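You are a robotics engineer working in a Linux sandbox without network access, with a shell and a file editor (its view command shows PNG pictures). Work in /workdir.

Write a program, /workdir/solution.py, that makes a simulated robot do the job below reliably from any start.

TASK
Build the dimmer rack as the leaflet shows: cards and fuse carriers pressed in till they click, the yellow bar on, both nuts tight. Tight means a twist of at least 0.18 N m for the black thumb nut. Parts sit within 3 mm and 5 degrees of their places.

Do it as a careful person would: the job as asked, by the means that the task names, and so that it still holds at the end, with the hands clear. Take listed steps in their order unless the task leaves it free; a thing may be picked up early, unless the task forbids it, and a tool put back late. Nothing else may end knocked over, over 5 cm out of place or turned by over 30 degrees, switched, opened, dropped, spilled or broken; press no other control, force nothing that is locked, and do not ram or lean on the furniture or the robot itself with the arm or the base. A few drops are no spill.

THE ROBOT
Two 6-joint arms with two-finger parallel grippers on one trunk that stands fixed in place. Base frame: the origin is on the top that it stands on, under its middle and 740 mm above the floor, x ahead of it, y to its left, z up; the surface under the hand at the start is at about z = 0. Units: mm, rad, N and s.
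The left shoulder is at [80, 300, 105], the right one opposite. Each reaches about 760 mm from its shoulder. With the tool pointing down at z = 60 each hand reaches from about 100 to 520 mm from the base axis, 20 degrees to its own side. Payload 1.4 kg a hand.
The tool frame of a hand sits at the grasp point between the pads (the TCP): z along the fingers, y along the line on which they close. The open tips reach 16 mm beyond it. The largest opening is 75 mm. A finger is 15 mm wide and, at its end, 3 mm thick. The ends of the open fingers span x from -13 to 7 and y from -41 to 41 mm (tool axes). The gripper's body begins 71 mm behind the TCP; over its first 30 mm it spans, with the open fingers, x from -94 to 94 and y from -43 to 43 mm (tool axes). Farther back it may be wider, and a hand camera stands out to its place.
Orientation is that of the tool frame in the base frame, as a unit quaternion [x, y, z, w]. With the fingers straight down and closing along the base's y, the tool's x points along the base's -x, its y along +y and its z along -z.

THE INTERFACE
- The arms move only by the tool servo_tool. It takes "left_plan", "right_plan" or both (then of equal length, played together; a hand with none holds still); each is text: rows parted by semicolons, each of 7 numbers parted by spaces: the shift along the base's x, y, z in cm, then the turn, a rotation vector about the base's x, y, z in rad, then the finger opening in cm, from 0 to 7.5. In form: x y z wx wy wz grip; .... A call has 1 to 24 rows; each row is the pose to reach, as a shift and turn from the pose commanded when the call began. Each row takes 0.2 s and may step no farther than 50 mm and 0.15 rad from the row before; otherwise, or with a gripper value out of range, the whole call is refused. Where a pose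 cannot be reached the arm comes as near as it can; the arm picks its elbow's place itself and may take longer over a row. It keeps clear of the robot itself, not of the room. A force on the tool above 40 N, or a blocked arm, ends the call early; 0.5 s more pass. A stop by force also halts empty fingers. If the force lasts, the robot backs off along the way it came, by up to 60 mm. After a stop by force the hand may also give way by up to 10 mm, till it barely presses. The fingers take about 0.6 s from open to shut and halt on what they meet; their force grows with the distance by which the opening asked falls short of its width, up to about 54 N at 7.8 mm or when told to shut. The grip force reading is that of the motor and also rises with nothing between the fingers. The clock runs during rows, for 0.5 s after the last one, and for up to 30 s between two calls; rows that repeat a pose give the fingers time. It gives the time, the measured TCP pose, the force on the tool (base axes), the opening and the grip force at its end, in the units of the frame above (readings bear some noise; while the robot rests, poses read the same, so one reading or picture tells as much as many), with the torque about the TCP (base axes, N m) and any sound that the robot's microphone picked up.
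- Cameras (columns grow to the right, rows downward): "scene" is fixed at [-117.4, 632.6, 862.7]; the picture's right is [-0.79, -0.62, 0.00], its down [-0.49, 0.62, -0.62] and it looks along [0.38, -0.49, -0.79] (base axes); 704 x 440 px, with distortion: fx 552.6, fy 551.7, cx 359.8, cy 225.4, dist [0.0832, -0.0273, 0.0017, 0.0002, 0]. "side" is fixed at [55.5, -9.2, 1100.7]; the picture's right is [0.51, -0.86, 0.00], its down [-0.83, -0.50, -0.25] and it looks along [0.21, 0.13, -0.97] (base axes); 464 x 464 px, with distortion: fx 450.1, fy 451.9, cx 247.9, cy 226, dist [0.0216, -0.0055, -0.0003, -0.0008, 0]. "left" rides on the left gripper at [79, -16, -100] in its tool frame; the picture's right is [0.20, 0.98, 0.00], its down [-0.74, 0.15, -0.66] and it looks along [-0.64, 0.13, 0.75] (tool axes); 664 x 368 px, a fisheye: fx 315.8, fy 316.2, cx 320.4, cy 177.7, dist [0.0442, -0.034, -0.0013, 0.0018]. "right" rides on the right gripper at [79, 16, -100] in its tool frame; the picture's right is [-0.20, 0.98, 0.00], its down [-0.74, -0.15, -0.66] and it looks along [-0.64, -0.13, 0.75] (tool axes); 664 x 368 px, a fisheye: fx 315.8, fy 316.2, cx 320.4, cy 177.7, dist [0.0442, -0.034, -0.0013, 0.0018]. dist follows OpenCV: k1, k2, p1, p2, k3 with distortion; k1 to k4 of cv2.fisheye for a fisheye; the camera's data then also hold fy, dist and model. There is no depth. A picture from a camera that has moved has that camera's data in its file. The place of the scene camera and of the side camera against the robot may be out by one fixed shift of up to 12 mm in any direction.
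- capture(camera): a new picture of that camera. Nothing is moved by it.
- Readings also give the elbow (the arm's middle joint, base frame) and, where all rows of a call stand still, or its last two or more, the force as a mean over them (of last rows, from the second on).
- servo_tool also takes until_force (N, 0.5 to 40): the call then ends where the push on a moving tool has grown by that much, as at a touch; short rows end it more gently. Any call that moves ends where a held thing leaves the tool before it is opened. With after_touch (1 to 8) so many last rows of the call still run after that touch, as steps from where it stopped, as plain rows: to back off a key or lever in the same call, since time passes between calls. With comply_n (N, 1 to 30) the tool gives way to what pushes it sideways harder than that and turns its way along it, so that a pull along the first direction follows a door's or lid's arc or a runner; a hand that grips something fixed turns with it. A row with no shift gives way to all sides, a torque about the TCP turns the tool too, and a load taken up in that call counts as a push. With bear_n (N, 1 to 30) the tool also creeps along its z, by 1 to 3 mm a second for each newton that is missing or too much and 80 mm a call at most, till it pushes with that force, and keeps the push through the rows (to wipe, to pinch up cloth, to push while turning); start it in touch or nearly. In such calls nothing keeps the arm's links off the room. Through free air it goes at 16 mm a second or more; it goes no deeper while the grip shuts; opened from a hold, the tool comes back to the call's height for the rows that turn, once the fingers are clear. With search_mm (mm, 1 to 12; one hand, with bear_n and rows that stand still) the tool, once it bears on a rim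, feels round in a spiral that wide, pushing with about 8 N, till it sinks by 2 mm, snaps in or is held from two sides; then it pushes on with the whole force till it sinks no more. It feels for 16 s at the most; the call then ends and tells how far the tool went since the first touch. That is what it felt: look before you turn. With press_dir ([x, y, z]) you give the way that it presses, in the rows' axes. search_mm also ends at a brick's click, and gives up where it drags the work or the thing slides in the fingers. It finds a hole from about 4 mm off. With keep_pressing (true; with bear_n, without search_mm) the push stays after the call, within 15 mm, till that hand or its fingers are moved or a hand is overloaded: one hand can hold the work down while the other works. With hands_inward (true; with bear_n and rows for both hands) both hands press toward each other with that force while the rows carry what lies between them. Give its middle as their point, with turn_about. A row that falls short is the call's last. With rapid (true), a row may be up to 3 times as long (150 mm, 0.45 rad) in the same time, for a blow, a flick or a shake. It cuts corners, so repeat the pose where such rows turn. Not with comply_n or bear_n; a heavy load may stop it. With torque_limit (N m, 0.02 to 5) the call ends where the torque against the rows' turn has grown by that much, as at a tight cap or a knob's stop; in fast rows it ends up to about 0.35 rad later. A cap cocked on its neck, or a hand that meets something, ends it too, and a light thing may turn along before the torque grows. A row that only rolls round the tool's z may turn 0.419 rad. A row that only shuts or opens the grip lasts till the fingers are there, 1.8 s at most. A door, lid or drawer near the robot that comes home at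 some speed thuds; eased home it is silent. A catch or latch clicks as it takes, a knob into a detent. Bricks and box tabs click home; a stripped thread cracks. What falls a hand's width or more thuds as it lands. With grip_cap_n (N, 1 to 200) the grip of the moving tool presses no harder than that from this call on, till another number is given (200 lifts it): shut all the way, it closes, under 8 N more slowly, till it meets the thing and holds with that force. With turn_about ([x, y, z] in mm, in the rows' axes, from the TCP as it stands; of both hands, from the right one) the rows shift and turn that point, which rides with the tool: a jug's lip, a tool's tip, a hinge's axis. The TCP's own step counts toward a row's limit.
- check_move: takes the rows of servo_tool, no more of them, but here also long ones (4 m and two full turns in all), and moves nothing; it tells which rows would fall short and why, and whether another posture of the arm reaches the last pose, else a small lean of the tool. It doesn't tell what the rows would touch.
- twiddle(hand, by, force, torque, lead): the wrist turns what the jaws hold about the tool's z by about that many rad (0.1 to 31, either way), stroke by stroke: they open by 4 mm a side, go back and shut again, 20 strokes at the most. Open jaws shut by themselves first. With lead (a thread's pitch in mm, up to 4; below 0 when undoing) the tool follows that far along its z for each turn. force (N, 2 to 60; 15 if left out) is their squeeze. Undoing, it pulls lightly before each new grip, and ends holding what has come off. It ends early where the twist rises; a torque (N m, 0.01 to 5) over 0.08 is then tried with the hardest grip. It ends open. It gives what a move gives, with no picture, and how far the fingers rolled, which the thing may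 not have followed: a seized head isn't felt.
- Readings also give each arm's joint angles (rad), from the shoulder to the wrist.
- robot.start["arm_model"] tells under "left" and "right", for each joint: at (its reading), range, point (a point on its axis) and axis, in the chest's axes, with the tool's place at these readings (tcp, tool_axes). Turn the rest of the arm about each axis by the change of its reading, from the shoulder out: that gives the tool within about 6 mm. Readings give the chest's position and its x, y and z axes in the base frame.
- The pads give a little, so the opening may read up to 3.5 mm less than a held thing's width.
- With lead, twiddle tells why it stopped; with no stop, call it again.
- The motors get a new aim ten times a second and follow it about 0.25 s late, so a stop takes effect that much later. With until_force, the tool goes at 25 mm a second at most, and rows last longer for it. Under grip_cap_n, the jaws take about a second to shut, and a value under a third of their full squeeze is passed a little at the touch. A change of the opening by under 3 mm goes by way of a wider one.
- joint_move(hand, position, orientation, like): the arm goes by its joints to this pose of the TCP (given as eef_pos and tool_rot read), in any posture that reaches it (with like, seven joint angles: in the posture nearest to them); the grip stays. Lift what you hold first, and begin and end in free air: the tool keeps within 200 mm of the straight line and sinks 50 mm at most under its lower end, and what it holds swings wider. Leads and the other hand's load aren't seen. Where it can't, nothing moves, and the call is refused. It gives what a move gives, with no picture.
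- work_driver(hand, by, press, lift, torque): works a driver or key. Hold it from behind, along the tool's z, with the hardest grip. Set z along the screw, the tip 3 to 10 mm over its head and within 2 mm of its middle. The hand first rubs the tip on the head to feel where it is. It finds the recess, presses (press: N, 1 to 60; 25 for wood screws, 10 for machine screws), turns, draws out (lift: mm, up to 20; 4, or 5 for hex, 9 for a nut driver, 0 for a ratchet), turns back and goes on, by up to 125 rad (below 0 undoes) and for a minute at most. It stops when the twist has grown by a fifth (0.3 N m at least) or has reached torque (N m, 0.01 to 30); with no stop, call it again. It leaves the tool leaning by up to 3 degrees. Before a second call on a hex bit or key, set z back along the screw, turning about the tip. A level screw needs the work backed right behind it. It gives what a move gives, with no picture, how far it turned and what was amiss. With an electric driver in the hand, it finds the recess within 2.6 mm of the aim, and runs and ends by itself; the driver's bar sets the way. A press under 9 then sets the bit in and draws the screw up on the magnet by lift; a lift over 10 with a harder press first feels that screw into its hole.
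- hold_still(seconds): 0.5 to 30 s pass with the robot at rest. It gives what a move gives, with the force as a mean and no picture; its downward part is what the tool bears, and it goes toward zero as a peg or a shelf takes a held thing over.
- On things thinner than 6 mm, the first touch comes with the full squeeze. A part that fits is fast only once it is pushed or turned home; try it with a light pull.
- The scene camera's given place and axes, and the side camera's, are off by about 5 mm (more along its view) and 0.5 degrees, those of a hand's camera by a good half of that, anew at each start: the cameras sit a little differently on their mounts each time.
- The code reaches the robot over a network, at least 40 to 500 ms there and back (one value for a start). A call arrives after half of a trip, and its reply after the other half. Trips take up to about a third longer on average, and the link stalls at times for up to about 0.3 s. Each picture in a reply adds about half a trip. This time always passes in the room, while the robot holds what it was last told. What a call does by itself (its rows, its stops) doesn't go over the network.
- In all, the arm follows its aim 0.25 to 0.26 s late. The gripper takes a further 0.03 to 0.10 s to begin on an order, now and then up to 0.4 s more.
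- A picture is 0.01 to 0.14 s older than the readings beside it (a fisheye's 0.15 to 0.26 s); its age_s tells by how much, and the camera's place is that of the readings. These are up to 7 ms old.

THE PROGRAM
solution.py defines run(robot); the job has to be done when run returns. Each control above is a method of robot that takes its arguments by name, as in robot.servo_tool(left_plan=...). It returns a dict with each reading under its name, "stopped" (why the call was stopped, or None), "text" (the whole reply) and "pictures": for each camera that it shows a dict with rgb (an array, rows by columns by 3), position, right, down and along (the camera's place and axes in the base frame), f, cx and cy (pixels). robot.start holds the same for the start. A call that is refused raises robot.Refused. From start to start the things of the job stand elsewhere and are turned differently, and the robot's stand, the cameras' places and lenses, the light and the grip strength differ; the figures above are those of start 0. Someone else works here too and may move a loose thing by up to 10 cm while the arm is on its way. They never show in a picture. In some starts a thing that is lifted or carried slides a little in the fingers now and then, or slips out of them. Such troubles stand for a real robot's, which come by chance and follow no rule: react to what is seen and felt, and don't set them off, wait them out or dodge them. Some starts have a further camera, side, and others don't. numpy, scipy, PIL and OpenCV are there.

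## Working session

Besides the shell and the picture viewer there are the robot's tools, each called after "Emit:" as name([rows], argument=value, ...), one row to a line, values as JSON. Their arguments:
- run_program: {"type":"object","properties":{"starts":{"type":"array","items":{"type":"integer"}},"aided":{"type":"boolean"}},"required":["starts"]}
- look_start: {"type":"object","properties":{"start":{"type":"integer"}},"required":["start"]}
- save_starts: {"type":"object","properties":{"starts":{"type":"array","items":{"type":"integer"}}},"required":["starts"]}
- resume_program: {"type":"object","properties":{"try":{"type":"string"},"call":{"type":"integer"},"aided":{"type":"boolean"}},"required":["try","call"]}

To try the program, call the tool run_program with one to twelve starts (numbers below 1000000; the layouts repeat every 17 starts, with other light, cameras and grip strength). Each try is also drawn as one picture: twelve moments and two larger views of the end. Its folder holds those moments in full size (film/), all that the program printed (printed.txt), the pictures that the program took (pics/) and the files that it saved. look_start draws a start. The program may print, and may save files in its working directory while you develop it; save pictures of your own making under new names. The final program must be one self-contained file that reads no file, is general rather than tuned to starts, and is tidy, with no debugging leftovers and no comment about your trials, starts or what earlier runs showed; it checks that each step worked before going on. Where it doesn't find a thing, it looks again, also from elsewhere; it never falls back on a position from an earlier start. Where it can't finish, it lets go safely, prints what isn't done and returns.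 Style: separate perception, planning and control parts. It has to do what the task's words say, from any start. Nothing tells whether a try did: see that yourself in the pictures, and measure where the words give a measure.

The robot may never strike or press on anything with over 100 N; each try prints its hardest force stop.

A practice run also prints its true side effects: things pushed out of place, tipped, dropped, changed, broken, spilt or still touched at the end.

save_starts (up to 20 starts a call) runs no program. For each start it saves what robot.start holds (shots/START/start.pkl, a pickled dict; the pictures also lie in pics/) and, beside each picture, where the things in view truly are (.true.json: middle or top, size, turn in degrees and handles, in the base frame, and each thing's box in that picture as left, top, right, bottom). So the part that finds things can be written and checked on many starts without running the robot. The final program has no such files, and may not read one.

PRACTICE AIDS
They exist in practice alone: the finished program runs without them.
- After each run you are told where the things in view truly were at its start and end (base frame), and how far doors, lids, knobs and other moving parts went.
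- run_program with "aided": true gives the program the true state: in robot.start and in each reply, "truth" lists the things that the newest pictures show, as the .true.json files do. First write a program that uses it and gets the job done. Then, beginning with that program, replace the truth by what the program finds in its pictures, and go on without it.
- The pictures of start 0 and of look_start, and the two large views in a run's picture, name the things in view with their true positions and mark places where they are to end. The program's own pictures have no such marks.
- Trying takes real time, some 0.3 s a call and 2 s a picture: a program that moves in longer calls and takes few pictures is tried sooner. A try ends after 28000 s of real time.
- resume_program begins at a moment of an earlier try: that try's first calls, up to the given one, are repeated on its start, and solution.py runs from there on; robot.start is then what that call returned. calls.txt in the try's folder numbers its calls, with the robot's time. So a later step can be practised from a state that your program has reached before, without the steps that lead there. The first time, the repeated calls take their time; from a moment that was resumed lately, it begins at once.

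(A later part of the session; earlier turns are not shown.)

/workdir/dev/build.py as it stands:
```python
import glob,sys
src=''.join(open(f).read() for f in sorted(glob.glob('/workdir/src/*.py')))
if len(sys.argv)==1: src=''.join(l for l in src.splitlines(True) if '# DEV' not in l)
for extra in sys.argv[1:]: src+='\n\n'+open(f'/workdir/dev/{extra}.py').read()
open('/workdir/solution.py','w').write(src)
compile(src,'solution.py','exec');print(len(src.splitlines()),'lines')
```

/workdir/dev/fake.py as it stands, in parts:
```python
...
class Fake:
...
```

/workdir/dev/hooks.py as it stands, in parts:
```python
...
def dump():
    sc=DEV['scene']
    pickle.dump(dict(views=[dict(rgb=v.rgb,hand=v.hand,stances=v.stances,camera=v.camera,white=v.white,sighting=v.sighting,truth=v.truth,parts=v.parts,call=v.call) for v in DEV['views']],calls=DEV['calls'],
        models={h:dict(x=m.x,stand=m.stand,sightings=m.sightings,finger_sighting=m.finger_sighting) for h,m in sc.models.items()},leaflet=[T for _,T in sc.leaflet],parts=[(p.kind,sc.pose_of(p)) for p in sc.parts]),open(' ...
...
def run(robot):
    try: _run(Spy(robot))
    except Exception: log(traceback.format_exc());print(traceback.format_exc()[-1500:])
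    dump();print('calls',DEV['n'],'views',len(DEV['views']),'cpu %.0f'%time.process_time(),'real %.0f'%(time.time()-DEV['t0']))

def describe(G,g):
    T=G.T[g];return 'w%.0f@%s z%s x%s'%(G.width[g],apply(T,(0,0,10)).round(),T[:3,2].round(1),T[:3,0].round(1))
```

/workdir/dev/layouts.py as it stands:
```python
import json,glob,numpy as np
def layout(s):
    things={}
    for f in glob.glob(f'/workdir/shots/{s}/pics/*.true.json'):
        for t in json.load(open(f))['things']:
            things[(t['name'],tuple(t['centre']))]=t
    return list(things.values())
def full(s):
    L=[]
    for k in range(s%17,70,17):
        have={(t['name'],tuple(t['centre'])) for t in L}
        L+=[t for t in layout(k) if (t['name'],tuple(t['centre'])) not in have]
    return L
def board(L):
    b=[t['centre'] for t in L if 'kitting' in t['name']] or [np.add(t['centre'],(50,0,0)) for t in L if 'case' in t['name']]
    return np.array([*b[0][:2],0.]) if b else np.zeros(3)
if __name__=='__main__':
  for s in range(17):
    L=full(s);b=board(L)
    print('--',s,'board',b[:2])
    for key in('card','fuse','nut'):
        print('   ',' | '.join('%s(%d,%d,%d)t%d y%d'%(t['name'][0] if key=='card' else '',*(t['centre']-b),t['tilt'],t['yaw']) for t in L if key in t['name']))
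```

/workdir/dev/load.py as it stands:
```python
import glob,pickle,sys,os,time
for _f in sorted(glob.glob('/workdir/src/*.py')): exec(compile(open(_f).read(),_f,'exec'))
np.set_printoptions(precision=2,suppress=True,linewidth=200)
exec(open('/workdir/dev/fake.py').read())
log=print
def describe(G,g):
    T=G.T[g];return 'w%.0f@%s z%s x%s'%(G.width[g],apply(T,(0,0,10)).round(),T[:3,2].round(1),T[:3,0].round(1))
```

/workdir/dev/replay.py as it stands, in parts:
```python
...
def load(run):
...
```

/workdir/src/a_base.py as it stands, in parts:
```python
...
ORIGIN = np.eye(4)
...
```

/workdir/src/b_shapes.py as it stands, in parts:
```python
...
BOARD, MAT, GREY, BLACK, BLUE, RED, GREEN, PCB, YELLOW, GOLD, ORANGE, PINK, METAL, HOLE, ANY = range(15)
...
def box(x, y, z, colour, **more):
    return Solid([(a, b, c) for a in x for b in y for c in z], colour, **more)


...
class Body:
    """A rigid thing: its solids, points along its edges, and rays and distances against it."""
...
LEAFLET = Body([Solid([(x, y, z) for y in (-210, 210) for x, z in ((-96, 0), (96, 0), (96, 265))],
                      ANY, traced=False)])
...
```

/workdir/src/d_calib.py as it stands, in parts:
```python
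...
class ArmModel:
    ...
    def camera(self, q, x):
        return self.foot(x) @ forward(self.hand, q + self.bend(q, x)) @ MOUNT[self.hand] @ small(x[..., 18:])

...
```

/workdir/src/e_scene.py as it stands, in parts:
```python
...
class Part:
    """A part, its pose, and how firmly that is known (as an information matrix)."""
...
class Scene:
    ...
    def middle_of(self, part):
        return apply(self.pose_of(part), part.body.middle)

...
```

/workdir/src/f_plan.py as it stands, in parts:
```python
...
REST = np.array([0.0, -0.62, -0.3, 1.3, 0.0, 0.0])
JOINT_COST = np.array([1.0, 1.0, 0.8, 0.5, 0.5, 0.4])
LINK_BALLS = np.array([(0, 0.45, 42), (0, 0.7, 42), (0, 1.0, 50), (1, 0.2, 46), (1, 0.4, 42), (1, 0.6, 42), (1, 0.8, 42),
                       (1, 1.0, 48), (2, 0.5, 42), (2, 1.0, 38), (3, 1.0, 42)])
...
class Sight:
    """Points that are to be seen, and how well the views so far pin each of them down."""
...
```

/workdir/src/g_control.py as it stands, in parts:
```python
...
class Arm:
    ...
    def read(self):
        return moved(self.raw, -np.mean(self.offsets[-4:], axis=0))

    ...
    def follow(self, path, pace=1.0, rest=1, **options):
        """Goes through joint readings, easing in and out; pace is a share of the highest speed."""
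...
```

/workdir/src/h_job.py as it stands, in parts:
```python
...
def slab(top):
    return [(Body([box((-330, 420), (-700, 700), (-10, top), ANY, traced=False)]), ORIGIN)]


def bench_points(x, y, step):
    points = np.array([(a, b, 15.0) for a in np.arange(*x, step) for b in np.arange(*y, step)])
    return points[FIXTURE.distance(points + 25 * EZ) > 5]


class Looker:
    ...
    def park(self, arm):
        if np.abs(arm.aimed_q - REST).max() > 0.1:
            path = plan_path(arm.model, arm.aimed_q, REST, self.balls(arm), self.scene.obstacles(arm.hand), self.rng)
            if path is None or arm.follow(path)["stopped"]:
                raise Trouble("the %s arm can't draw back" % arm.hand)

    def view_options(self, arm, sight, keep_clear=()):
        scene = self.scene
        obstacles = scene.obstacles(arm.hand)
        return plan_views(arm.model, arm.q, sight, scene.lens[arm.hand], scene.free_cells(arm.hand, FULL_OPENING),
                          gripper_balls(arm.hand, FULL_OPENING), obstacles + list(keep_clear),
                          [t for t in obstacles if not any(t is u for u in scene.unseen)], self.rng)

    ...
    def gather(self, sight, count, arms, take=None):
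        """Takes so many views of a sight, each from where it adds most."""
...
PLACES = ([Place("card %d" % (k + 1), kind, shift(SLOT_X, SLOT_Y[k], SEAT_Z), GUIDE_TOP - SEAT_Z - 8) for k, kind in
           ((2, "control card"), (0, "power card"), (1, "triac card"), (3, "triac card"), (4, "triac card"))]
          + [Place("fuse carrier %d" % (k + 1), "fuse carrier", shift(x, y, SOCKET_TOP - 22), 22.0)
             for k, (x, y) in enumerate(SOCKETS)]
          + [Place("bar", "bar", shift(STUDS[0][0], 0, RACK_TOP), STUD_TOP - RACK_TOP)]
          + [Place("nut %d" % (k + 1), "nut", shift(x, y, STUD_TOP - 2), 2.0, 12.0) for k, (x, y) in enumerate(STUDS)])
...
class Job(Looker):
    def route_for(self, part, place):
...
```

```bash
cd /workdir && python3 dev/build.py hooks && cat > tmp/p1.py <<'EOF'
exec(open('/workdir/dev/replay.py').read())
for run in sys.argv[1:]:
    sc,views,D=load(run)
    found=pickle.load(open(f'/workdir/tmp/found_{run}.pkl','rb'))
    sc.leaflet=[(LEAFLET,pickle.load(open(f'/workdir/tmp/leaf_{run}.pkl','rb')))]
    job=Job.__new__(Job);job.scene=sc;job.arms=sc.arms;job.rng=sc.rng
    for k,T in found: sc.parts.append(Part(k,T,np.eye(6)))
    print('==',run,'board in base',-sc.models['left'].stand[:3,3])
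    for place in PLACES:
        t=time.time();parts=[p for p in sc.parts if p.kind==place.kind and not p.place]
        routes=[r for r in (job.route_for(p,place) for p in parts) if r]
        if not routes:
            print(place.name,'NO ROUTE',len(parts),'%.1fs'%(time.time()-t))
            if parts: parts[0].place=place;parts[0].T=place.T
            continue
        r=min(routes,key=lambda r:r.cost)
        print(place.name,sc.middle_of(r.part).round(),'tilt %.0f'%np.degrees(np.arccos(r.part.T[2,2])),r.hand,r.action,'cost %.1f'%r.cost,describe(r.grips,r.grip),r.action=='pass' and describe(r.grips,r.take),'%.1fs'%(time.time()-t))
        r.part.place=place;r.part.T=place.T
EOF
time python3 tmp/p1.py 006_start0 007_start2; python3 dev/layouts.py | head -80
```

```text
2041 lines
== 006_start0 board in base [354.51 104.3   -0.  ]
card 3 [ -27. -184.   36.] tilt 79 right pass cost 2.8 w2@[47.  9. 79.] z[-0.7 -0.7  0. ] x[ 0.7 -0.7  0. ] w11@[11.  0. 88.] z[ 0.6  0.  -0.8] x[-0.8  0.  -0.6] 0.8s
card 1 [ -5. 250.  60.] tilt 2 left fit cost 0.5 w11@[11.  0. 88.] z[ 0.6  0.  -0.8] x[-0.8  0.  -0.6] False 0.1s
card 2 [-144. -346.   28.] tilt 57 left pass cost 3.1 w2@[47.  9. 79.] z[-0.7 -0.7  0. ] x[ 0.7 -0.7  0. ] w11@[12.  0. 89.] z[ 0.9  0.  -0.5] x[-0.5  0.  -0.9] 1.9s
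card 4 [-10. 366.  20.] tilt 87 left fit cost 3.0 w43@[10.  0. 90.] z[ 0.  -0.6 -0.8] x[ 0.  -0.8  0.6] False 3.5s
card 5 [ 39. 200.  43.] tilt 128 left pass cost 3.6 w2@[-44. -10.  79.] z[0.5 0.9 0. ] x[-0.9  0.5  0. ] w11@[12.  0. 89.] z[ 0.9  0.  -0.5] x[-0.5  0.  -0.9] 0.5s
fuse carrier 1 [-218. -153.   19.] tilt 3 left fit cost 1.0 w16@[ 1.  0. 33.] z[-0.3  0.  -1. ] x[ 1.   0.  -0.3] False 4.8s
fuse carrier 2 [-196.  -40.   20.] tilt 1 left fit cost 1.0 w16@[ 1.  0. 33.] z[-0.3  0.  -1. ] x[ 1.   0.  -0.3] False 4.0s
fuse carrier 3 [-143. -200.   15.] tilt 92 right pass cost 4.2 w7@[ 1.  0. 12.] z[-0.9  0.   0.5] x[-0.5  0.  -0.9] w16@[ 1.  0. 33.] z[-0.3  0.  -1. ] x[ 1.   0.  -0.3] 3.1s
bar [-120.  253.   23.] tilt 2 left fit cost 1.2 w14@[0. 1. 9.] z[ 0.  -0.2 -1. ] x[ 0.   1.  -0.2] False 0.3s
nut 1 [95. -6. 15.] tilt 2 left fit cost 2.0 w26@[0. 0. 9.] z[ 0.  0. -1.] x[-1.  0.  0.] False 1.6s
nut 2 [-124. -456.    8.] tilt 1 right lay cost 4.8 w26@[ 0.  0. 11.] z[-0.3  0.  -1. ] x[ 1.   0.  -0.3] False 1.4s
== 007_start2 board in base [382.1    3.03  -0.  ]
card 3 [-168. -145.   18.] tilt 74 left pass cost 2.8 w2@[46. 10. 79.] z[-0.5 -0.9  0. ] x[ 0.9 -0.5  0. ] w11@[12.  0. 89.] z[ 0.9  0.  -0.5] x[-0.5  0.  -0.9] 1.0s
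card 1 [-159.   62.   31.] tilt 53 left pass cost 2.9 w2@[-42.   7.  79.] z[-0.3 -1.   0. ] x[ 1.  -0.3  0. ] w11@[12.  0. 89.] z[ 0.8  0.  -0.6] x[-0.6  0.  -0.8] 1.0s
card 2 [ 32. 331.  37.] tilt 78 left pass cost 3.1 w2@[45.  7. 79.] z[ 0.3 -1.   0. ] x[-1.  -0.3  0. ] w11@[12.  0. 89.] z[ 0.9  0.  -0.5] x[-0.5  0.  -0.9] 2.5s
card 4 [  98. -198.   19.] tilt 88 right pass cost 4.4 w2@[45.  7. 79.] z[-0.3 -1.   0. ] x[ 1.  -0.3  0. ] w11@[11.  0. 88.] z[ 0.6  0.  -0.8] x[-0.8  0.  -0.6] 1.8s
card 5 [141. 216.  19.] tilt 92 left pass cost 4.7 w2@[-40.   9.  79.] z[-0.7 -0.7  0. ] x[ 0.7 -0.7  0. ] w11@[19.  0. 88.] z[ 0.6  0.  -0.8] x[-0.8  0.  -0.6] 1.2s
fuse carrier 1 [ -34. -400.   21.] tilt 1 right fit cost 1.0 w16@[ 1.  0. 33.] z[-0.4  0.  -0.9] x[ 0.9  0.  -0.4] False 2.5s
fuse carrier 2 [ -85. -441.   21.] tilt 1 right fit cost 1.0 w16@[ 1.  0. 33.] z[-0.3  0.  -1. ] x[ 1.   0.  -0.3] False 1.9s
fuse carrier 3 [ -90. -392.   21.] tilt 1 right fit cost 1.0 w16@[ 1.  0. 33.] z[-0.3  0.  -1. ] x[ 1.   0.  -0.3] False 0.9s
bar [-120.  252.   23.] tilt 0 left fit cost 1.1 w14@[ 0. -1.  9.] z[ 0.   0.3 -0.9] x[ 0.  -0.9 -0.3] False 0.3s
nut 1 [79. 90. 15.] tilt 3 left fit cost 2.1 w26@[0. 0. 9.] z[ 0.  0. -1.] x[-1.  0.  0.] False 1.8s
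nut 2 [ -88. -154.   15.] tilt 1 right fit cost 2.2 w26@[0. 0. 7.] z[ 0.  0. -1.] x[ 1. -0.  0.] False 0.1s
-- 0 board [375. 115.]
    p(-5,249,60)t2 y-90 | t(-10,366,20)t87 y151 | c(-27,-184,36)t79 y-154 | t(-144,-346,28)t57 y7 | t(39,199,43)t127 y90
    (-196,-39,20)t0 y116 | (-217,-152,20)t0 y29 | (-143,-199,16)t90 y90
    (-123,-456,8)t0 y-17 | (95,-6,16)t0 y91
-- 1 board [0. 0.]
    p(461,-130,20)t89 y-157 | t(306,122,52)t65 y104 | c(441,-430,58)t4 y81 | t(189,-405,16)t84 y29 | t(210,-143,30)t54 y-9
    (209,-357,8)t90 y21 | (288,-583,20)t0 y171 | (211,-570,20)t0 y124
    (270,-630,8)t0 y45 | (316,-487,16)t0 y-99 | (375,572,83)t0 y-90
-- 2 board [375.  15.]
    p(-159,62,31)t53 y-22 | t(32,331,37)t77 y-85 | c(-168,-144,18)t74 y16 | t(97,-198,20)t87 y-164 | t(141,215,19)t91 y129
    (-90,-392,20)t0 y73 | (-85,-441,20)t0 y15 | (-34,-400,20)t0 y-118
    (79,90,16)t0 y-25 | (-88,-154,16)t0 y27
-- 3 board [375.  65.]
    p(-177,214,24)t63 y134 | t(37,363,30)t88 y-90 | c(-213,-315,9)t81 y-178 | t(81,-163,38)t119 y-80 | t(-167,117,25)t79 y-31
    (-154,-411,20)t0 y154 | (-93,-238,28)t0 y132 | (-42,-321,28)t0 y-136
    (25,-340,16)t0 y-163 | (66,-74,16)t0 y58
-- 4 board [375.  15.]
    p(-232,136,12)t89 y152 | t(-2,349,20)t88 y145 | c(-131,-374,28)t57 y42 | t(-55,-173,39)t121 y-93 | t(77,322,34)t79 y-1
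    (98,-83,28)t0 y173 | (-227,-301,8)t90 y-113 | (-180,-229,20)t0 y90
    (-17,-314,16)t0 y-55 | (-192,-74,8)t0 y43
-- 5 board [375. 115.]
    p(2,285,35)t70 y-99 | t(-31,358,20)t87 y-82 | c(44,-180,44)t128 y-100 | t(-200,-193,15)t85 y46 | t(-5,189,60)t2 y-90
    (-161,-44,20)t0 y-80 | (-180,-392,20)t0 y-143 | (-23,-148,16)t90 y-132
    (62,-305,16)t0 y-26 | (1,-329,16)t0 y-10
-- 6 board [375.  15.]
    p(137,227,22)t108 y173 | t(-19,304,47)t43 y117 | c(-246,-90,9)t81 y-122 | t(-101,-195,58)t5 y-74 | t(63,327,38)t54 y-153
    (-65,-275,28)t0 y104 | (-204,-254,20)t0 y-4 | (64,-139,28)t0 y177
    (-157,-257,11)t48 y179 | (-68,-387,11)t52 y-168
-- 7 board [375. 115.]
    p(-151,95,25)t60 y-5 | t(-5,309,60)t2 y-90 | c(66,-318,16)t81 y-93 | t(-202,-173,15)t85 y-21 | t(123,-1,19)t90 y91
    (-55,-286,28)t0 y17 | (86,-190,28)t0 y-77 | (0,-365,28)t0 y-112
    (-55,-344,16)t0 y-55 | (-61,-162,16)t0 y68
-- 8 board [325. 115.]
    p(60,189,58)t4 y126 | t(-58,378,19)t84 y-65 | c(-186,-262,14)t80 y6 | t(122,-89,16)t81 y169 | t(-161,334,28)t79 y-10
    (-72,-413,20)t0 y83 | (-176,-161,8)t90 y-96 | (-122,-251,29)t8 y-148
    (-221,-103,8)t0 y-100 | (-229,-160,8)t0 y-146
-- 9 board [375. -85.]
    p(-248,214,12)t89 y-129 | t(-21,313,40)t79 y-165 | c(76,-246,35)t79 y15 | t(-147,-99,35)t72 y46 | t(-137,48,39)t40 y3
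    (-77,-247,28)t180 y89 | (-14,-343,28)t0 y-138 | (27,-179,28)t0 y-166
    (47,-325,16)t0 y-120 | (96,-54,16)t0 y24 | (0,757,83)t0 y-90
-- 10 board [375.  15.]
    p(-165,168,19)t68 y12 | t(71,406,17)t98 y-127 | c(-178,-301,25)t79 y-1 | t(-183,-125,20)t76 y63 | t(122,98,20)t87 y7
    (-147,-422,20)t0 y110 | (72,-187,28)t0 y128
    (-203,2,8)t0 y145 | (-76,-243,16)t0 y110
-- 11 board [ 375. -185.]
    p(-234,326,12)t89 y111 | t(-149,157,25)t60 y-11 | c(-229,-57,9)t81 y-156 | t(129,-175,20)t87 y-22 | t(-5,189,60)t2 y-90
    (-101,-436,20)t0 y110 | (-90,-155,28)t0 y-126 | (-199,-173,20)t180 y-104
    (93,-269,16)t0 y82 | (-25,-175,16)t0 y-143 | (0,757,83)t0 y-90
-- 12 board [375.  15.]
    p(-5,249,60)t2 y-90 | t(103,268,20)t87 y116 | c(97,-195,16)t81 y-160 | t(-250,-80,12)t87 y-179 | t(-42,395,17)t79 y-76
    (-127,-428,20)t0 y162 | (-45,-231,28)t0 y-139 | (-10,-148,28)t0 y110
    (-216,-265,8)t0 y-143 | (26,-357,16)t0 y81
-- 13 board [375. -85.]
    p(-21,204,34)t67 y-11 | t(-17,379,11)t87 y-109 | c(-6,-297,16)t81 y-127 | t(-5,-191,60)t3 y-90 | t(-206,72,12)t87 y-93
    (-207,-380,20)t0 y32 | (-104,-382,11)t99 y-20 | (-168,-142,20)t0 y-123
    (-261,-129,8)t0 y6 | (-138,-324,16)t0 y174 | (0,757,83)t0 y-90
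-- 14 board [325. -35.]
    p(-23,320,34)t79 y-168 | t(-218,225,61)t2 y-136 | c(90,-285,16)t81 y-16 | t(-5,-191,60)t2 y-90 | t(127,28,19)t90 y95
    (-211,-39,20)t0 y43 | (-10,-308,28)t0 y-21 | (-199,-177,20)t0 y148
    (-161,-308,11)t49 y-42 | (-146,-180,16)t0 y-143
-- 15 board [375.  15.]
    p(81,196,42)t80 y-153 | t(75,244,43)t79 y44 | c(74,-227,37)t69 y169 | t(-58,-486,12)t87 y-67 | t(37,364,27)t67 y-91
    (-145,-224,28)t0 y-18 | (-201,-311,20)t0 y-114 | (-197,-134,20)t0 y-30
    (90,-62,16)t0 y71 | (9,-343,16)t0 y-141
-- 16 board [375.  65.]
    p(-5,249,60)t3 y-90 | t(41,340,37)t73 y-91 | c(9,-142,56)t18 y-90 | t(23,-268,36)t79 y-158 | t(47,190,48)t85 y167
    (-133,-193,28)t0 y-74 | (-168,-297,20)t0 y-172 | (-176,-132,20)t0 y-86
    (-29,-357,16)t0 y-99 | (-150,-392,9)t9 y-152
real	0m38.961s
user	0m45.969s
sys	0m0.567s
```

Emit:
run_program(starts=[12,2,7], aided=true)

```text
start 12: the program crashed; ended at 7 s after 2 calls; force stops 0; side effects: none; picture: runs/008_start12/film.png
truly, at the start (base frame, mm): locking bar middle [255.0, 267.0, 23.0], turned -90.0 degrees; power card middle [370.0, 264.0, 60.0], turned -90.0 degrees; triac card middle [478.0, 283.0, 20.0], turned 116.0 degrees; control card middle [472.0, -180.0, 16.0], turned -160.0 degrees; triac card middle [125.0, -65.0, 12.0], turned -179.0 degrees; triac card middle [333.0, 410.0, 17.0], turned -76.0 degrees; fuse carrier middle [248.0, -413.0, 20.0], turned 162.0 degrees; fuse carrier middle [330.0, -216.0, 28.0], turned -139.0 degrees; fuse carrier middle [365.0, -133.0, 28.0], turned 110.0 degrees; black thumb nut middle [159.0, -250.0, 8.0], turned -143.0 degrees; black thumb nut middle [401.0, -342.0, 16.0], turned 81.0 degrees; dimmer rack case middle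 [325.0, 15.0, 66.0], turned -90.0 degrees; rack kitting board middle [375.0, 15.0, 22.0], turned -90.0 degrees; leaflet middle [667.0, 21.0, 133.0], turned -88.0 degrees; scrap tray middle [245.0, 695.0, 13.0], turned -92.0 degrees
truly, at the end (base frame, mm): locking bar middle [255.0, 267.0, 23.0], turned -90.0 degrees; power card middle [370.0, 264.0, 60.0], turned -90.0 degrees; triac card middle [478.0, 283.0, 20.0], turned 116.0 degrees; control card middle [472.0, -180.0, 16.0], turned -160.0 degrees; triac card middle [125.0, -65.0, 12.0], turned -179.0 degrees; triac card middle [333.0, 410.0, 17.0], turned -76.0 degrees; fuse carrier middle [248.0, -413.0, 20.0], turned 162.0 degrees; fuse carrier middle [330.0, -216.0, 28.0], turned -139.0 degrees; fuse carrier middle [365.0, -133.0, 28.0], turned 110.0 degrees; black thumb nut middle [159.0, -250.0, 8.0], turned -143.0 degrees; black thumb nut middle [401.0, -342.0, 16.0], turned 81.0 degrees
Traceback (most recent call last):
  File "solution.py", line 2036, in run
    try: _run(Spy(robot))
         ~~~~^^^^^^^^^^^^
  File "solution.py", line 2003, in run
    Job(robot).build()
    ~~~~~~~~~~~~~~~~^^
  File "solution.py", line 1979, in build
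    self.survey()
    ~~~~~~~~~~~^^
  File "solution.py", line 1744, in survey
    if scene.calibrate(views):
       ~~~~~~~~~~~~~~~^^^^^^^
  File "solution.py", line 1116, in calibrate
    set_white()
    ~~~~~~~~~^^
  File "solution.py", line 1112, in set_white
    self.white[hand] = board_white([v for v in views if v.hand == hand])
                       ~~~~~~~~~~~^^^^^^^^^^^^^^^^^^^^^^^^^^^^^^^^^^^^^^
  File "solution.py", line 812, in board_white
    samples = np.concatenate(samples)
ValueError: need at least one array to concatenate

Traceback (most recent call last):
  File "solution.py", line 2038, in run
    dump();print('calls',DEV['n'],'views',len(DEV['views']),'cpu %.0f'%time.process_time(),'real %.0f'%(time.time()-DEV['t0']))
    ~~~~^^
  File "solution.py", line 2033, in dump
    models={h:dict(x=m.x,stand=m.stand,sightings=m.sightings,finger_sighting=m.finger_sighting) for h,m in sc.models.items()},leaflet=[T for _,T in sc.leaflet],parts=[(p.kind,sc.pose_of(p)) for p in sc.parts]),open('dev.pkl','wb'))
                                                                                                           ^^^^^^^^^
AttributeError: 'NoneType' object has no attribute 'models'

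start 2: the program crashed; ended at 6 s after 2 calls; force stops 0; side effects: none; picture: runs/008_start2/film.png
truly, at the start (base frame, mm): locking bar middle [255.0, 267.0, 23.0], turned -90.0 degrees; power card middle [216.0, 77.0, 31.0], turned -22.0 degrees; triac card middle [407.0, 346.0, 37.0], turned -85.0 degrees; control card middle [207.0, -129.0, 18.0], turned 16.0 degrees; triac card middle [472.0, -183.0, 20.0], turned -164.0 degrees; triac card middle [516.0, 230.0, 19.0], turned 129.0 degrees; fuse carrier middle [285.0, -377.0, 20.0], turned 73.0 degrees; fuse carrier middle [290.0, -426.0, 20.0], turned 15.0 degrees; fuse carrier middle [341.0, -385.0, 20.0], turned -118.0 degrees; black thumb nut middle [454.0, 105.0, 16.0], turned -25.0 degrees; black thumb nut middle [287.0, -139.0, 16.0], turned 27.0 degrees; dimmer rack case middle [325.0, 15.0, 66.0], turned -90.0 degrees; rack kitting board middle [375.0, 15.0, 22.0], turned -90.0 degrees; leaflet middle [668.0, 88.0, 133.0], turned -86.0 degrees; scrap tray middle [245.0, 695.0, 13.0], turned -92.0 degrees
truly, at the end (base frame, mm): locking bar middle [255.0, 267.0, 23.0], turned -90.0 degrees; power card middle [216.0, 77.0, 31.0], turned -22.0 degrees; triac card middle [407.0, 346.0, 37.0], turned -85.0 degrees; control card middle [207.0, -129.0, 18.0], turned 16.0 degrees; triac card middle [472.0, -183.0, 20.0], turned -164.0 degrees; triac card middle [516.0, 230.0, 19.0], turned 129.0 degrees; fuse carrier middle [285.0, -377.0, 20.0], turned 73.0 degrees; fuse carrier middle [290.0, -426.0, 20.0], turned 15.0 degrees; fuse carrier middle [341.0, -385.0, 20.0], turned -118.0 degrees; black thumb nut middle [454.0, 105.0, 16.0], turned -25.0 degrees; black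 thumb nut middle [287.0, -139.0, 16.0], turned 27.0 degrees
Traceback (most recent call last):
  File "solution.py", line 2036, in run
    try: _run(Spy(robot))
         ~~~~^^^^^^^^^^^^
  File "solution.py", line 2003, in run
    Job(robot).build()
    ~~~~~~~~~~~~~~~~^^
  File "solution.py", line 1979, in build
    self.survey()
    ~~~~~~~~~~~^^
  File "solution.py", line 1744, in survey
    if scene.calibrate(views):
       ~~~~~~~~~~~~~~~^^^^^^^
  File "solution.py", line 1116, in calibrate
    set_white()
    ~~~~~~~~~^^
  File "solution.py", line 1112, in set_white
    self.white[hand] = board_white([v for v in views if v.hand == hand])
                       ~~~~~~~~~~~^^^^^^^^^^^^^^^^^^^^^^^^^^^^^^^^^^^^^^
  File "solution.py", line 812, in board_white
    samples = np.concatenate(samples)
ValueError: need at least one array to concatenate

Traceback (most recent call last):
  File "solution.py", line 2038, in run
    dump();print('calls',DEV['n'],'views',len(DEV['views']),'cpu %.0f'%time.process_time(),'real %.0f'%(time.time()-DEV['t0']))
    ~~~~^^
  File "solution.py", line 2033, in dump
    models={h:dict(x=m.x,stand=m.stand,sightings=m.sightings,finger_sighting=m.finger_sighting) for h,m in sc.models.items()},leaflet=[T for _,T in sc.leaflet],parts=[(p.kind,sc.pose_of(p)) for p in sc.parts]),open('dev.pkl','wb'))
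                                                                                                           ^^^^^^^^^
AttributeError: 'NoneType' object has no attribute 'models'

start 7: the program crashed; ended at 6 s after 2 calls; force stops 0; side effects: none; picture: runs/008_start7/film.png
truly, at the start (base frame, mm): locking bar middle [255.0, 367.0, 23.0], turned -89.0 degrees; power card middle [224.0, 210.0, 25.0], turned -5.0 degrees; triac card middle [370.0, 424.0, 60.0], turned -90.0 degrees; control card middle [441.0, -203.0, 16.0], turned -93.0 degrees; triac card middle [173.0, -58.0, 15.0], turned -21.0 degrees; triac card middle [498.0, 114.0, 19.0], turned 91.0 degrees; fuse carrier middle [320.0, -171.0, 28.0], turned 17.0 degrees; fuse carrier middle [461.0, -75.0, 28.0], turned -77.0 degrees; fuse carrier middle [375.0, -250.0, 28.0], turned -112.0 degrees; black thumb nut middle [320.0, -229.0, 16.0], turned -55.0 degrees; black thumb nut middle [314.0, -47.0, 16.0], turned 68.0 degrees; dimmer rack case middle [325.0, 115.0, 66.0], turned -90.0 degrees; rack kitting board middle [375.0, 115.0, 22.0], turned -90.0 degrees; leaflet middle [641.0, 69.0, 133.0], turned -90.0 degrees
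truly, at the end (base frame, mm): locking bar middle [255.0, 367.0, 23.0], turned -89.0 degrees; power card middle [224.0, 210.0, 25.0], turned -5.0 degrees; triac card middle [370.0, 424.0, 60.0], turned -90.0 degrees; control card middle [441.0, -203.0, 16.0], turned -93.0 degrees; triac card middle [173.0, -58.0, 15.0], turned -21.0 degrees; triac card middle [498.0, 114.0, 19.0], turned 91.0 degrees; fuse carrier middle [320.0, -171.0, 28.0], turned 17.0 degrees; fuse carrier middle [461.0, -75.0, 28.0], turned -77.0 degrees; fuse carrier middle [375.0, -250.0, 28.0], turned -112.0 degrees; black thumb nut middle [320.0, -229.0, 16.0], turned -55.0 degrees; black thumb nut middle [314.0, -47.0, 16.0], turned 68.0 degrees; dimmer rack case middle [325.0, 115.0, 66.0], turned -90.0 degrees
Traceback (most recent call last):
  File "solution.py", line 2036, in run
    try: _run(Spy(robot))
         ~~~~^^^^^^^^^^^^
  File "solution.py", line 2003, in run
    Job(robot).build()
    ~~~~~~~~~~~~~~~~^^
  File "solution.py", line 1979, in build
    self.survey()
    ~~~~~~~~~~~^^
  File "solution.py", line 1744, in survey
    if scene.calibrate(views):
       ~~~~~~~~~~~~~~~^^^^^^^
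  File "solution.py", line 1116, in calibrate
    set_white()
    ~~~~~~~~~^^
  File "solution.py", line 1112, in set_white
    self.white[hand] = board_white([v for v in views if v.hand == hand])
                       ~~~~~~~~~~~^^^^^^^^^^^^^^^^^^^^^^^^^^^^^^^^^^^^^^
  File "solution.py", line 812, in board_white
    samples = np.concatenate(samples)
ValueError: need at least one array to concatenate

Traceback (most recent call last):
  File "solution.py", line 2038, in run
    dump();print('calls',DEV['n'],'views',len(DEV['views']),'cpu %.0f'%time.process_time(),'real %.0f'%(time.time()-DEV['t0']))
    ~~~~^^
  File "solution.py", line 2033, in dump
    models={h:dict(x=m.x,stand=m.stand,sightings=m.sightings,finger_sighting=m.finger_sighting) for h,m in sc.models.items()},leaflet=[T for _,T in sc.leaflet],parts=[(p.kind,sc.pose_of(p)) for p in sc.parts]),open('dev.pkl','wb'))
                                                                                                           ^^^^^^^^^
AttributeError: 'NoneType' object has no attribute 'models'
```

```bash
cd /workdir && python3 - <<'EOF'
import re
p='src/f_plan.py';s=open(p).read()
s=s.replace("(0, 0.45, 42), (0, 0.7, 42), (0, 1.0, 50)","(0, 0.62, 42), (0, 0.8, 42), (0, 1.0, 50)")
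open(p,'w').write(s)
EOF
cat > tmp/p2.py <<'EOF'
exec(open('/workdir/dev/load.py').read())
j=Job(Fake(0));scene=j.scene
for arm in j.arms.values(): arm.follow([REST])
scene.unseen = slab(175) + [(Body([box((170, 900), (-700, 700), (0, 300), ANY, traced=False),box((-900, 900), (-900, -470), (0, 900), ANY, traced=False)]), ORIGIN)]
for arm, side in zip(j.arms.values(), (1, -1)):
    sight = Sight(bench_points((-170, 171), (-250, 451), 40.0) * (1, side, 1), 380.0)
    o=j.view_options(arm,sight);print(len(o),o[:2])
    views=j.gather(sight,3,[arm],scene.snap);print([ (v.camera[:3,3],v.camera[:3,2]) for v in views]);j.park(arm)
EOF
python3 tmp/p2.py
```

```text
20 [(np.float64(0.7824862061182705), array([-0.72, -0.28,  0.24,  1.44,  0.79,  1.15])), (np.float64(0.7653602401295846), array([ 0.02, -0.29,  0.13,  1.44, -0.18, -1.95]))]
[(array([-158.19,   99.07,  284.95]), array([ 0.8 ,  0.41, -0.44])), (array([-128.61,  -66.49,  367.21]), array([ 0.24,  0.02, -0.97])), (array([-90.35, 481.08, 331.21]), array([ 0.41, -0.56, -0.72]))]
20 [(np.float64(0.7496470114646182), array([ 1.18, -0.34,  0.13,  1.3 , -0.12,  0.98])), (np.float64(0.7210756966876138), array([ 0.58, -0.13, -0.34,  1.41,  0.11,  1.22]))]
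[(array([-273.03,   30.41,  339.57]), array([ 0.65,  0.21, -0.73])), (array([-188.16, -141.15,  375.79]), array([ 0.8 , -0.18, -0.57])), (array([ 104.55, -140.76,  329.79]), array([-0.28,  0.72, -0.63]))]
```

```bash
cd /workdir && sed -i "s/print(traceback.format_exc()\[-1500:\])/print(traceback.format_exc()[-300:])/; s/^    sc=DEV\['scene'\]$/    sc=DEV['scene']\n    if sc is None: return/" dev/hooks.py && python3 dev/build.py hooks
```

```text
2042 lines
```

Emit:
run_program(starts=[12,2], aided=true)

```text
start 12: the program ran to its end; ended at 1898 s after 871 calls; force stops 0; side effects: none; picture: runs/009_start12/film.png
truly, at the start (base frame, mm): locking bar middle [255.0, 267.0, 23.0], turned -90.0 degrees; power card middle [370.0, 264.0, 60.0], turned -90.0 degrees; triac card middle [478.0, 283.0, 20.0], turned 116.0 degrees; control card middle [472.0, -180.0, 16.0], turned -160.0 degrees; triac card middle [125.0, -65.0, 12.0], turned -179.0 degrees; triac card middle [333.0, 410.0, 17.0], turned -76.0 degrees; fuse carrier middle [248.0, -413.0, 20.0], turned 162.0 degrees; fuse carrier middle [330.0, -216.0, 28.0], turned -139.0 degrees; fuse carrier middle [365.0, -133.0, 28.0], turned 110.0 degrees; black thumb nut middle [159.0, -250.0, 8.0], turned -143.0 degrees; black thumb nut middle [401.0, -342.0, 16.0], turned 81.0 degrees; dimmer rack case middle [325.0, 15.0, 66.0], turned -90.0 degrees; rack kitting board middle [375.0, 15.0, 22.0], turned -90.0 degrees; leaflet middle [667.0, 21.0, 133.0], turned -88.0 degrees; scrap tray middle [245.0, 695.0, 13.0], turned -92.0 degrees
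truly, at the end (base frame, mm): locking bar middle [221.0, 471.0, 5.0], turned 21.0 degrees; power card middle [312.0, 204.0, 49.0], turned 61.0 degrees; triac card middle [351.0, -45.0, 78.0], turned -90.0 degrees; control card middle [351.0, 15.0, 79.0], turned -90.0 degrees; triac card middle [351.0, 45.0, 79.0], turned -90.0 degrees; triac card middle [351.0, -15.0, 78.0], turned -90.0 degrees; fuse carrier middle [263.0, 15.0, 56.0], turned -133.0 degrees; fuse carrier middle [263.0, 65.0, 56.0], turned 163.0 degrees; fuse carrier middle [139.0, 10.0, 8.0], turned 161.0 degrees; black thumb nut middle [307.0, -89.0, 121.0], turned -72.0 degrees; black thumb nut middle [275.0, 169.0, 16.0], turned 144.0 degrees
calls 871 views 213 cpu 127 real 2173

start 2: the program ran to its end; ended at 1794 s after 921 calls; force stops 1, the hardest at 40 N; side effects: none; picture: runs/009_start2/film.png
truly, at the start (base frame, mm): locking bar middle [255.0, 267.0, 23.0], turned -90.0 degrees; power card middle [216.0, 77.0, 31.0], turned -22.0 degrees; triac card middle [407.0, 346.0, 37.0], turned -85.0 degrees; control card middle [207.0, -129.0, 18.0], turned 16.0 degrees; triac card middle [472.0, -183.0, 20.0], turned -164.0 degrees; triac card middle [516.0, 230.0, 19.0], turned 129.0 degrees; fuse carrier middle [285.0, -377.0, 20.0], turned 73.0 degrees; fuse carrier middle [290.0, -426.0, 20.0], turned 15.0 degrees; fuse carrier middle [341.0, -385.0, 20.0], turned -118.0 degrees; black thumb nut middle [454.0, 105.0, 16.0], turned -25.0 degrees; black thumb nut middle [287.0, -139.0, 16.0], turned 27.0 degrees; dimmer rack case middle [325.0, 15.0, 66.0], turned -90.0 degrees; rack kitting board middle [375.0, 15.0, 22.0], turned -90.0 degrees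; leaflet middle [668.0, 88.0, 133.0], turned -86.0 degrees; scrap tray middle [245.0, 695.0, 13.0], turned -92.0 degrees
truly, at the end (base frame, mm): locking bar middle [177.0, 85.0, 5.0], turned -105.0 degrees; power card middle [351.0, 74.0, 79.0], turned -90.0 degrees; triac card middle [352.0, 44.0, 78.0], turned -90.0 degrees; control card middle [352.0, 14.0, 79.0], turned -90.0 degrees; triac card middle [352.0, -15.0, 78.0], turned -90.0 degrees; triac card middle [352.0, -46.0, 77.0], turned -90.0 degrees; fuse carrier middle [277.0, 27.0, 36.0], turned -158.0 degrees; fuse carrier middle [263.0, 15.0, 53.0], turned 146.0 degrees; fuse carrier middle [263.0, 65.0, 56.0], turned -34.0 degrees; black thumb nut middle [307.0, 119.0, 125.0], turned 11.0 degrees; black thumb nut middle [308.0, -143.0, 16.0], turned -52.0 degrees
calls 921 views 240 cpu 173 real 2106
```

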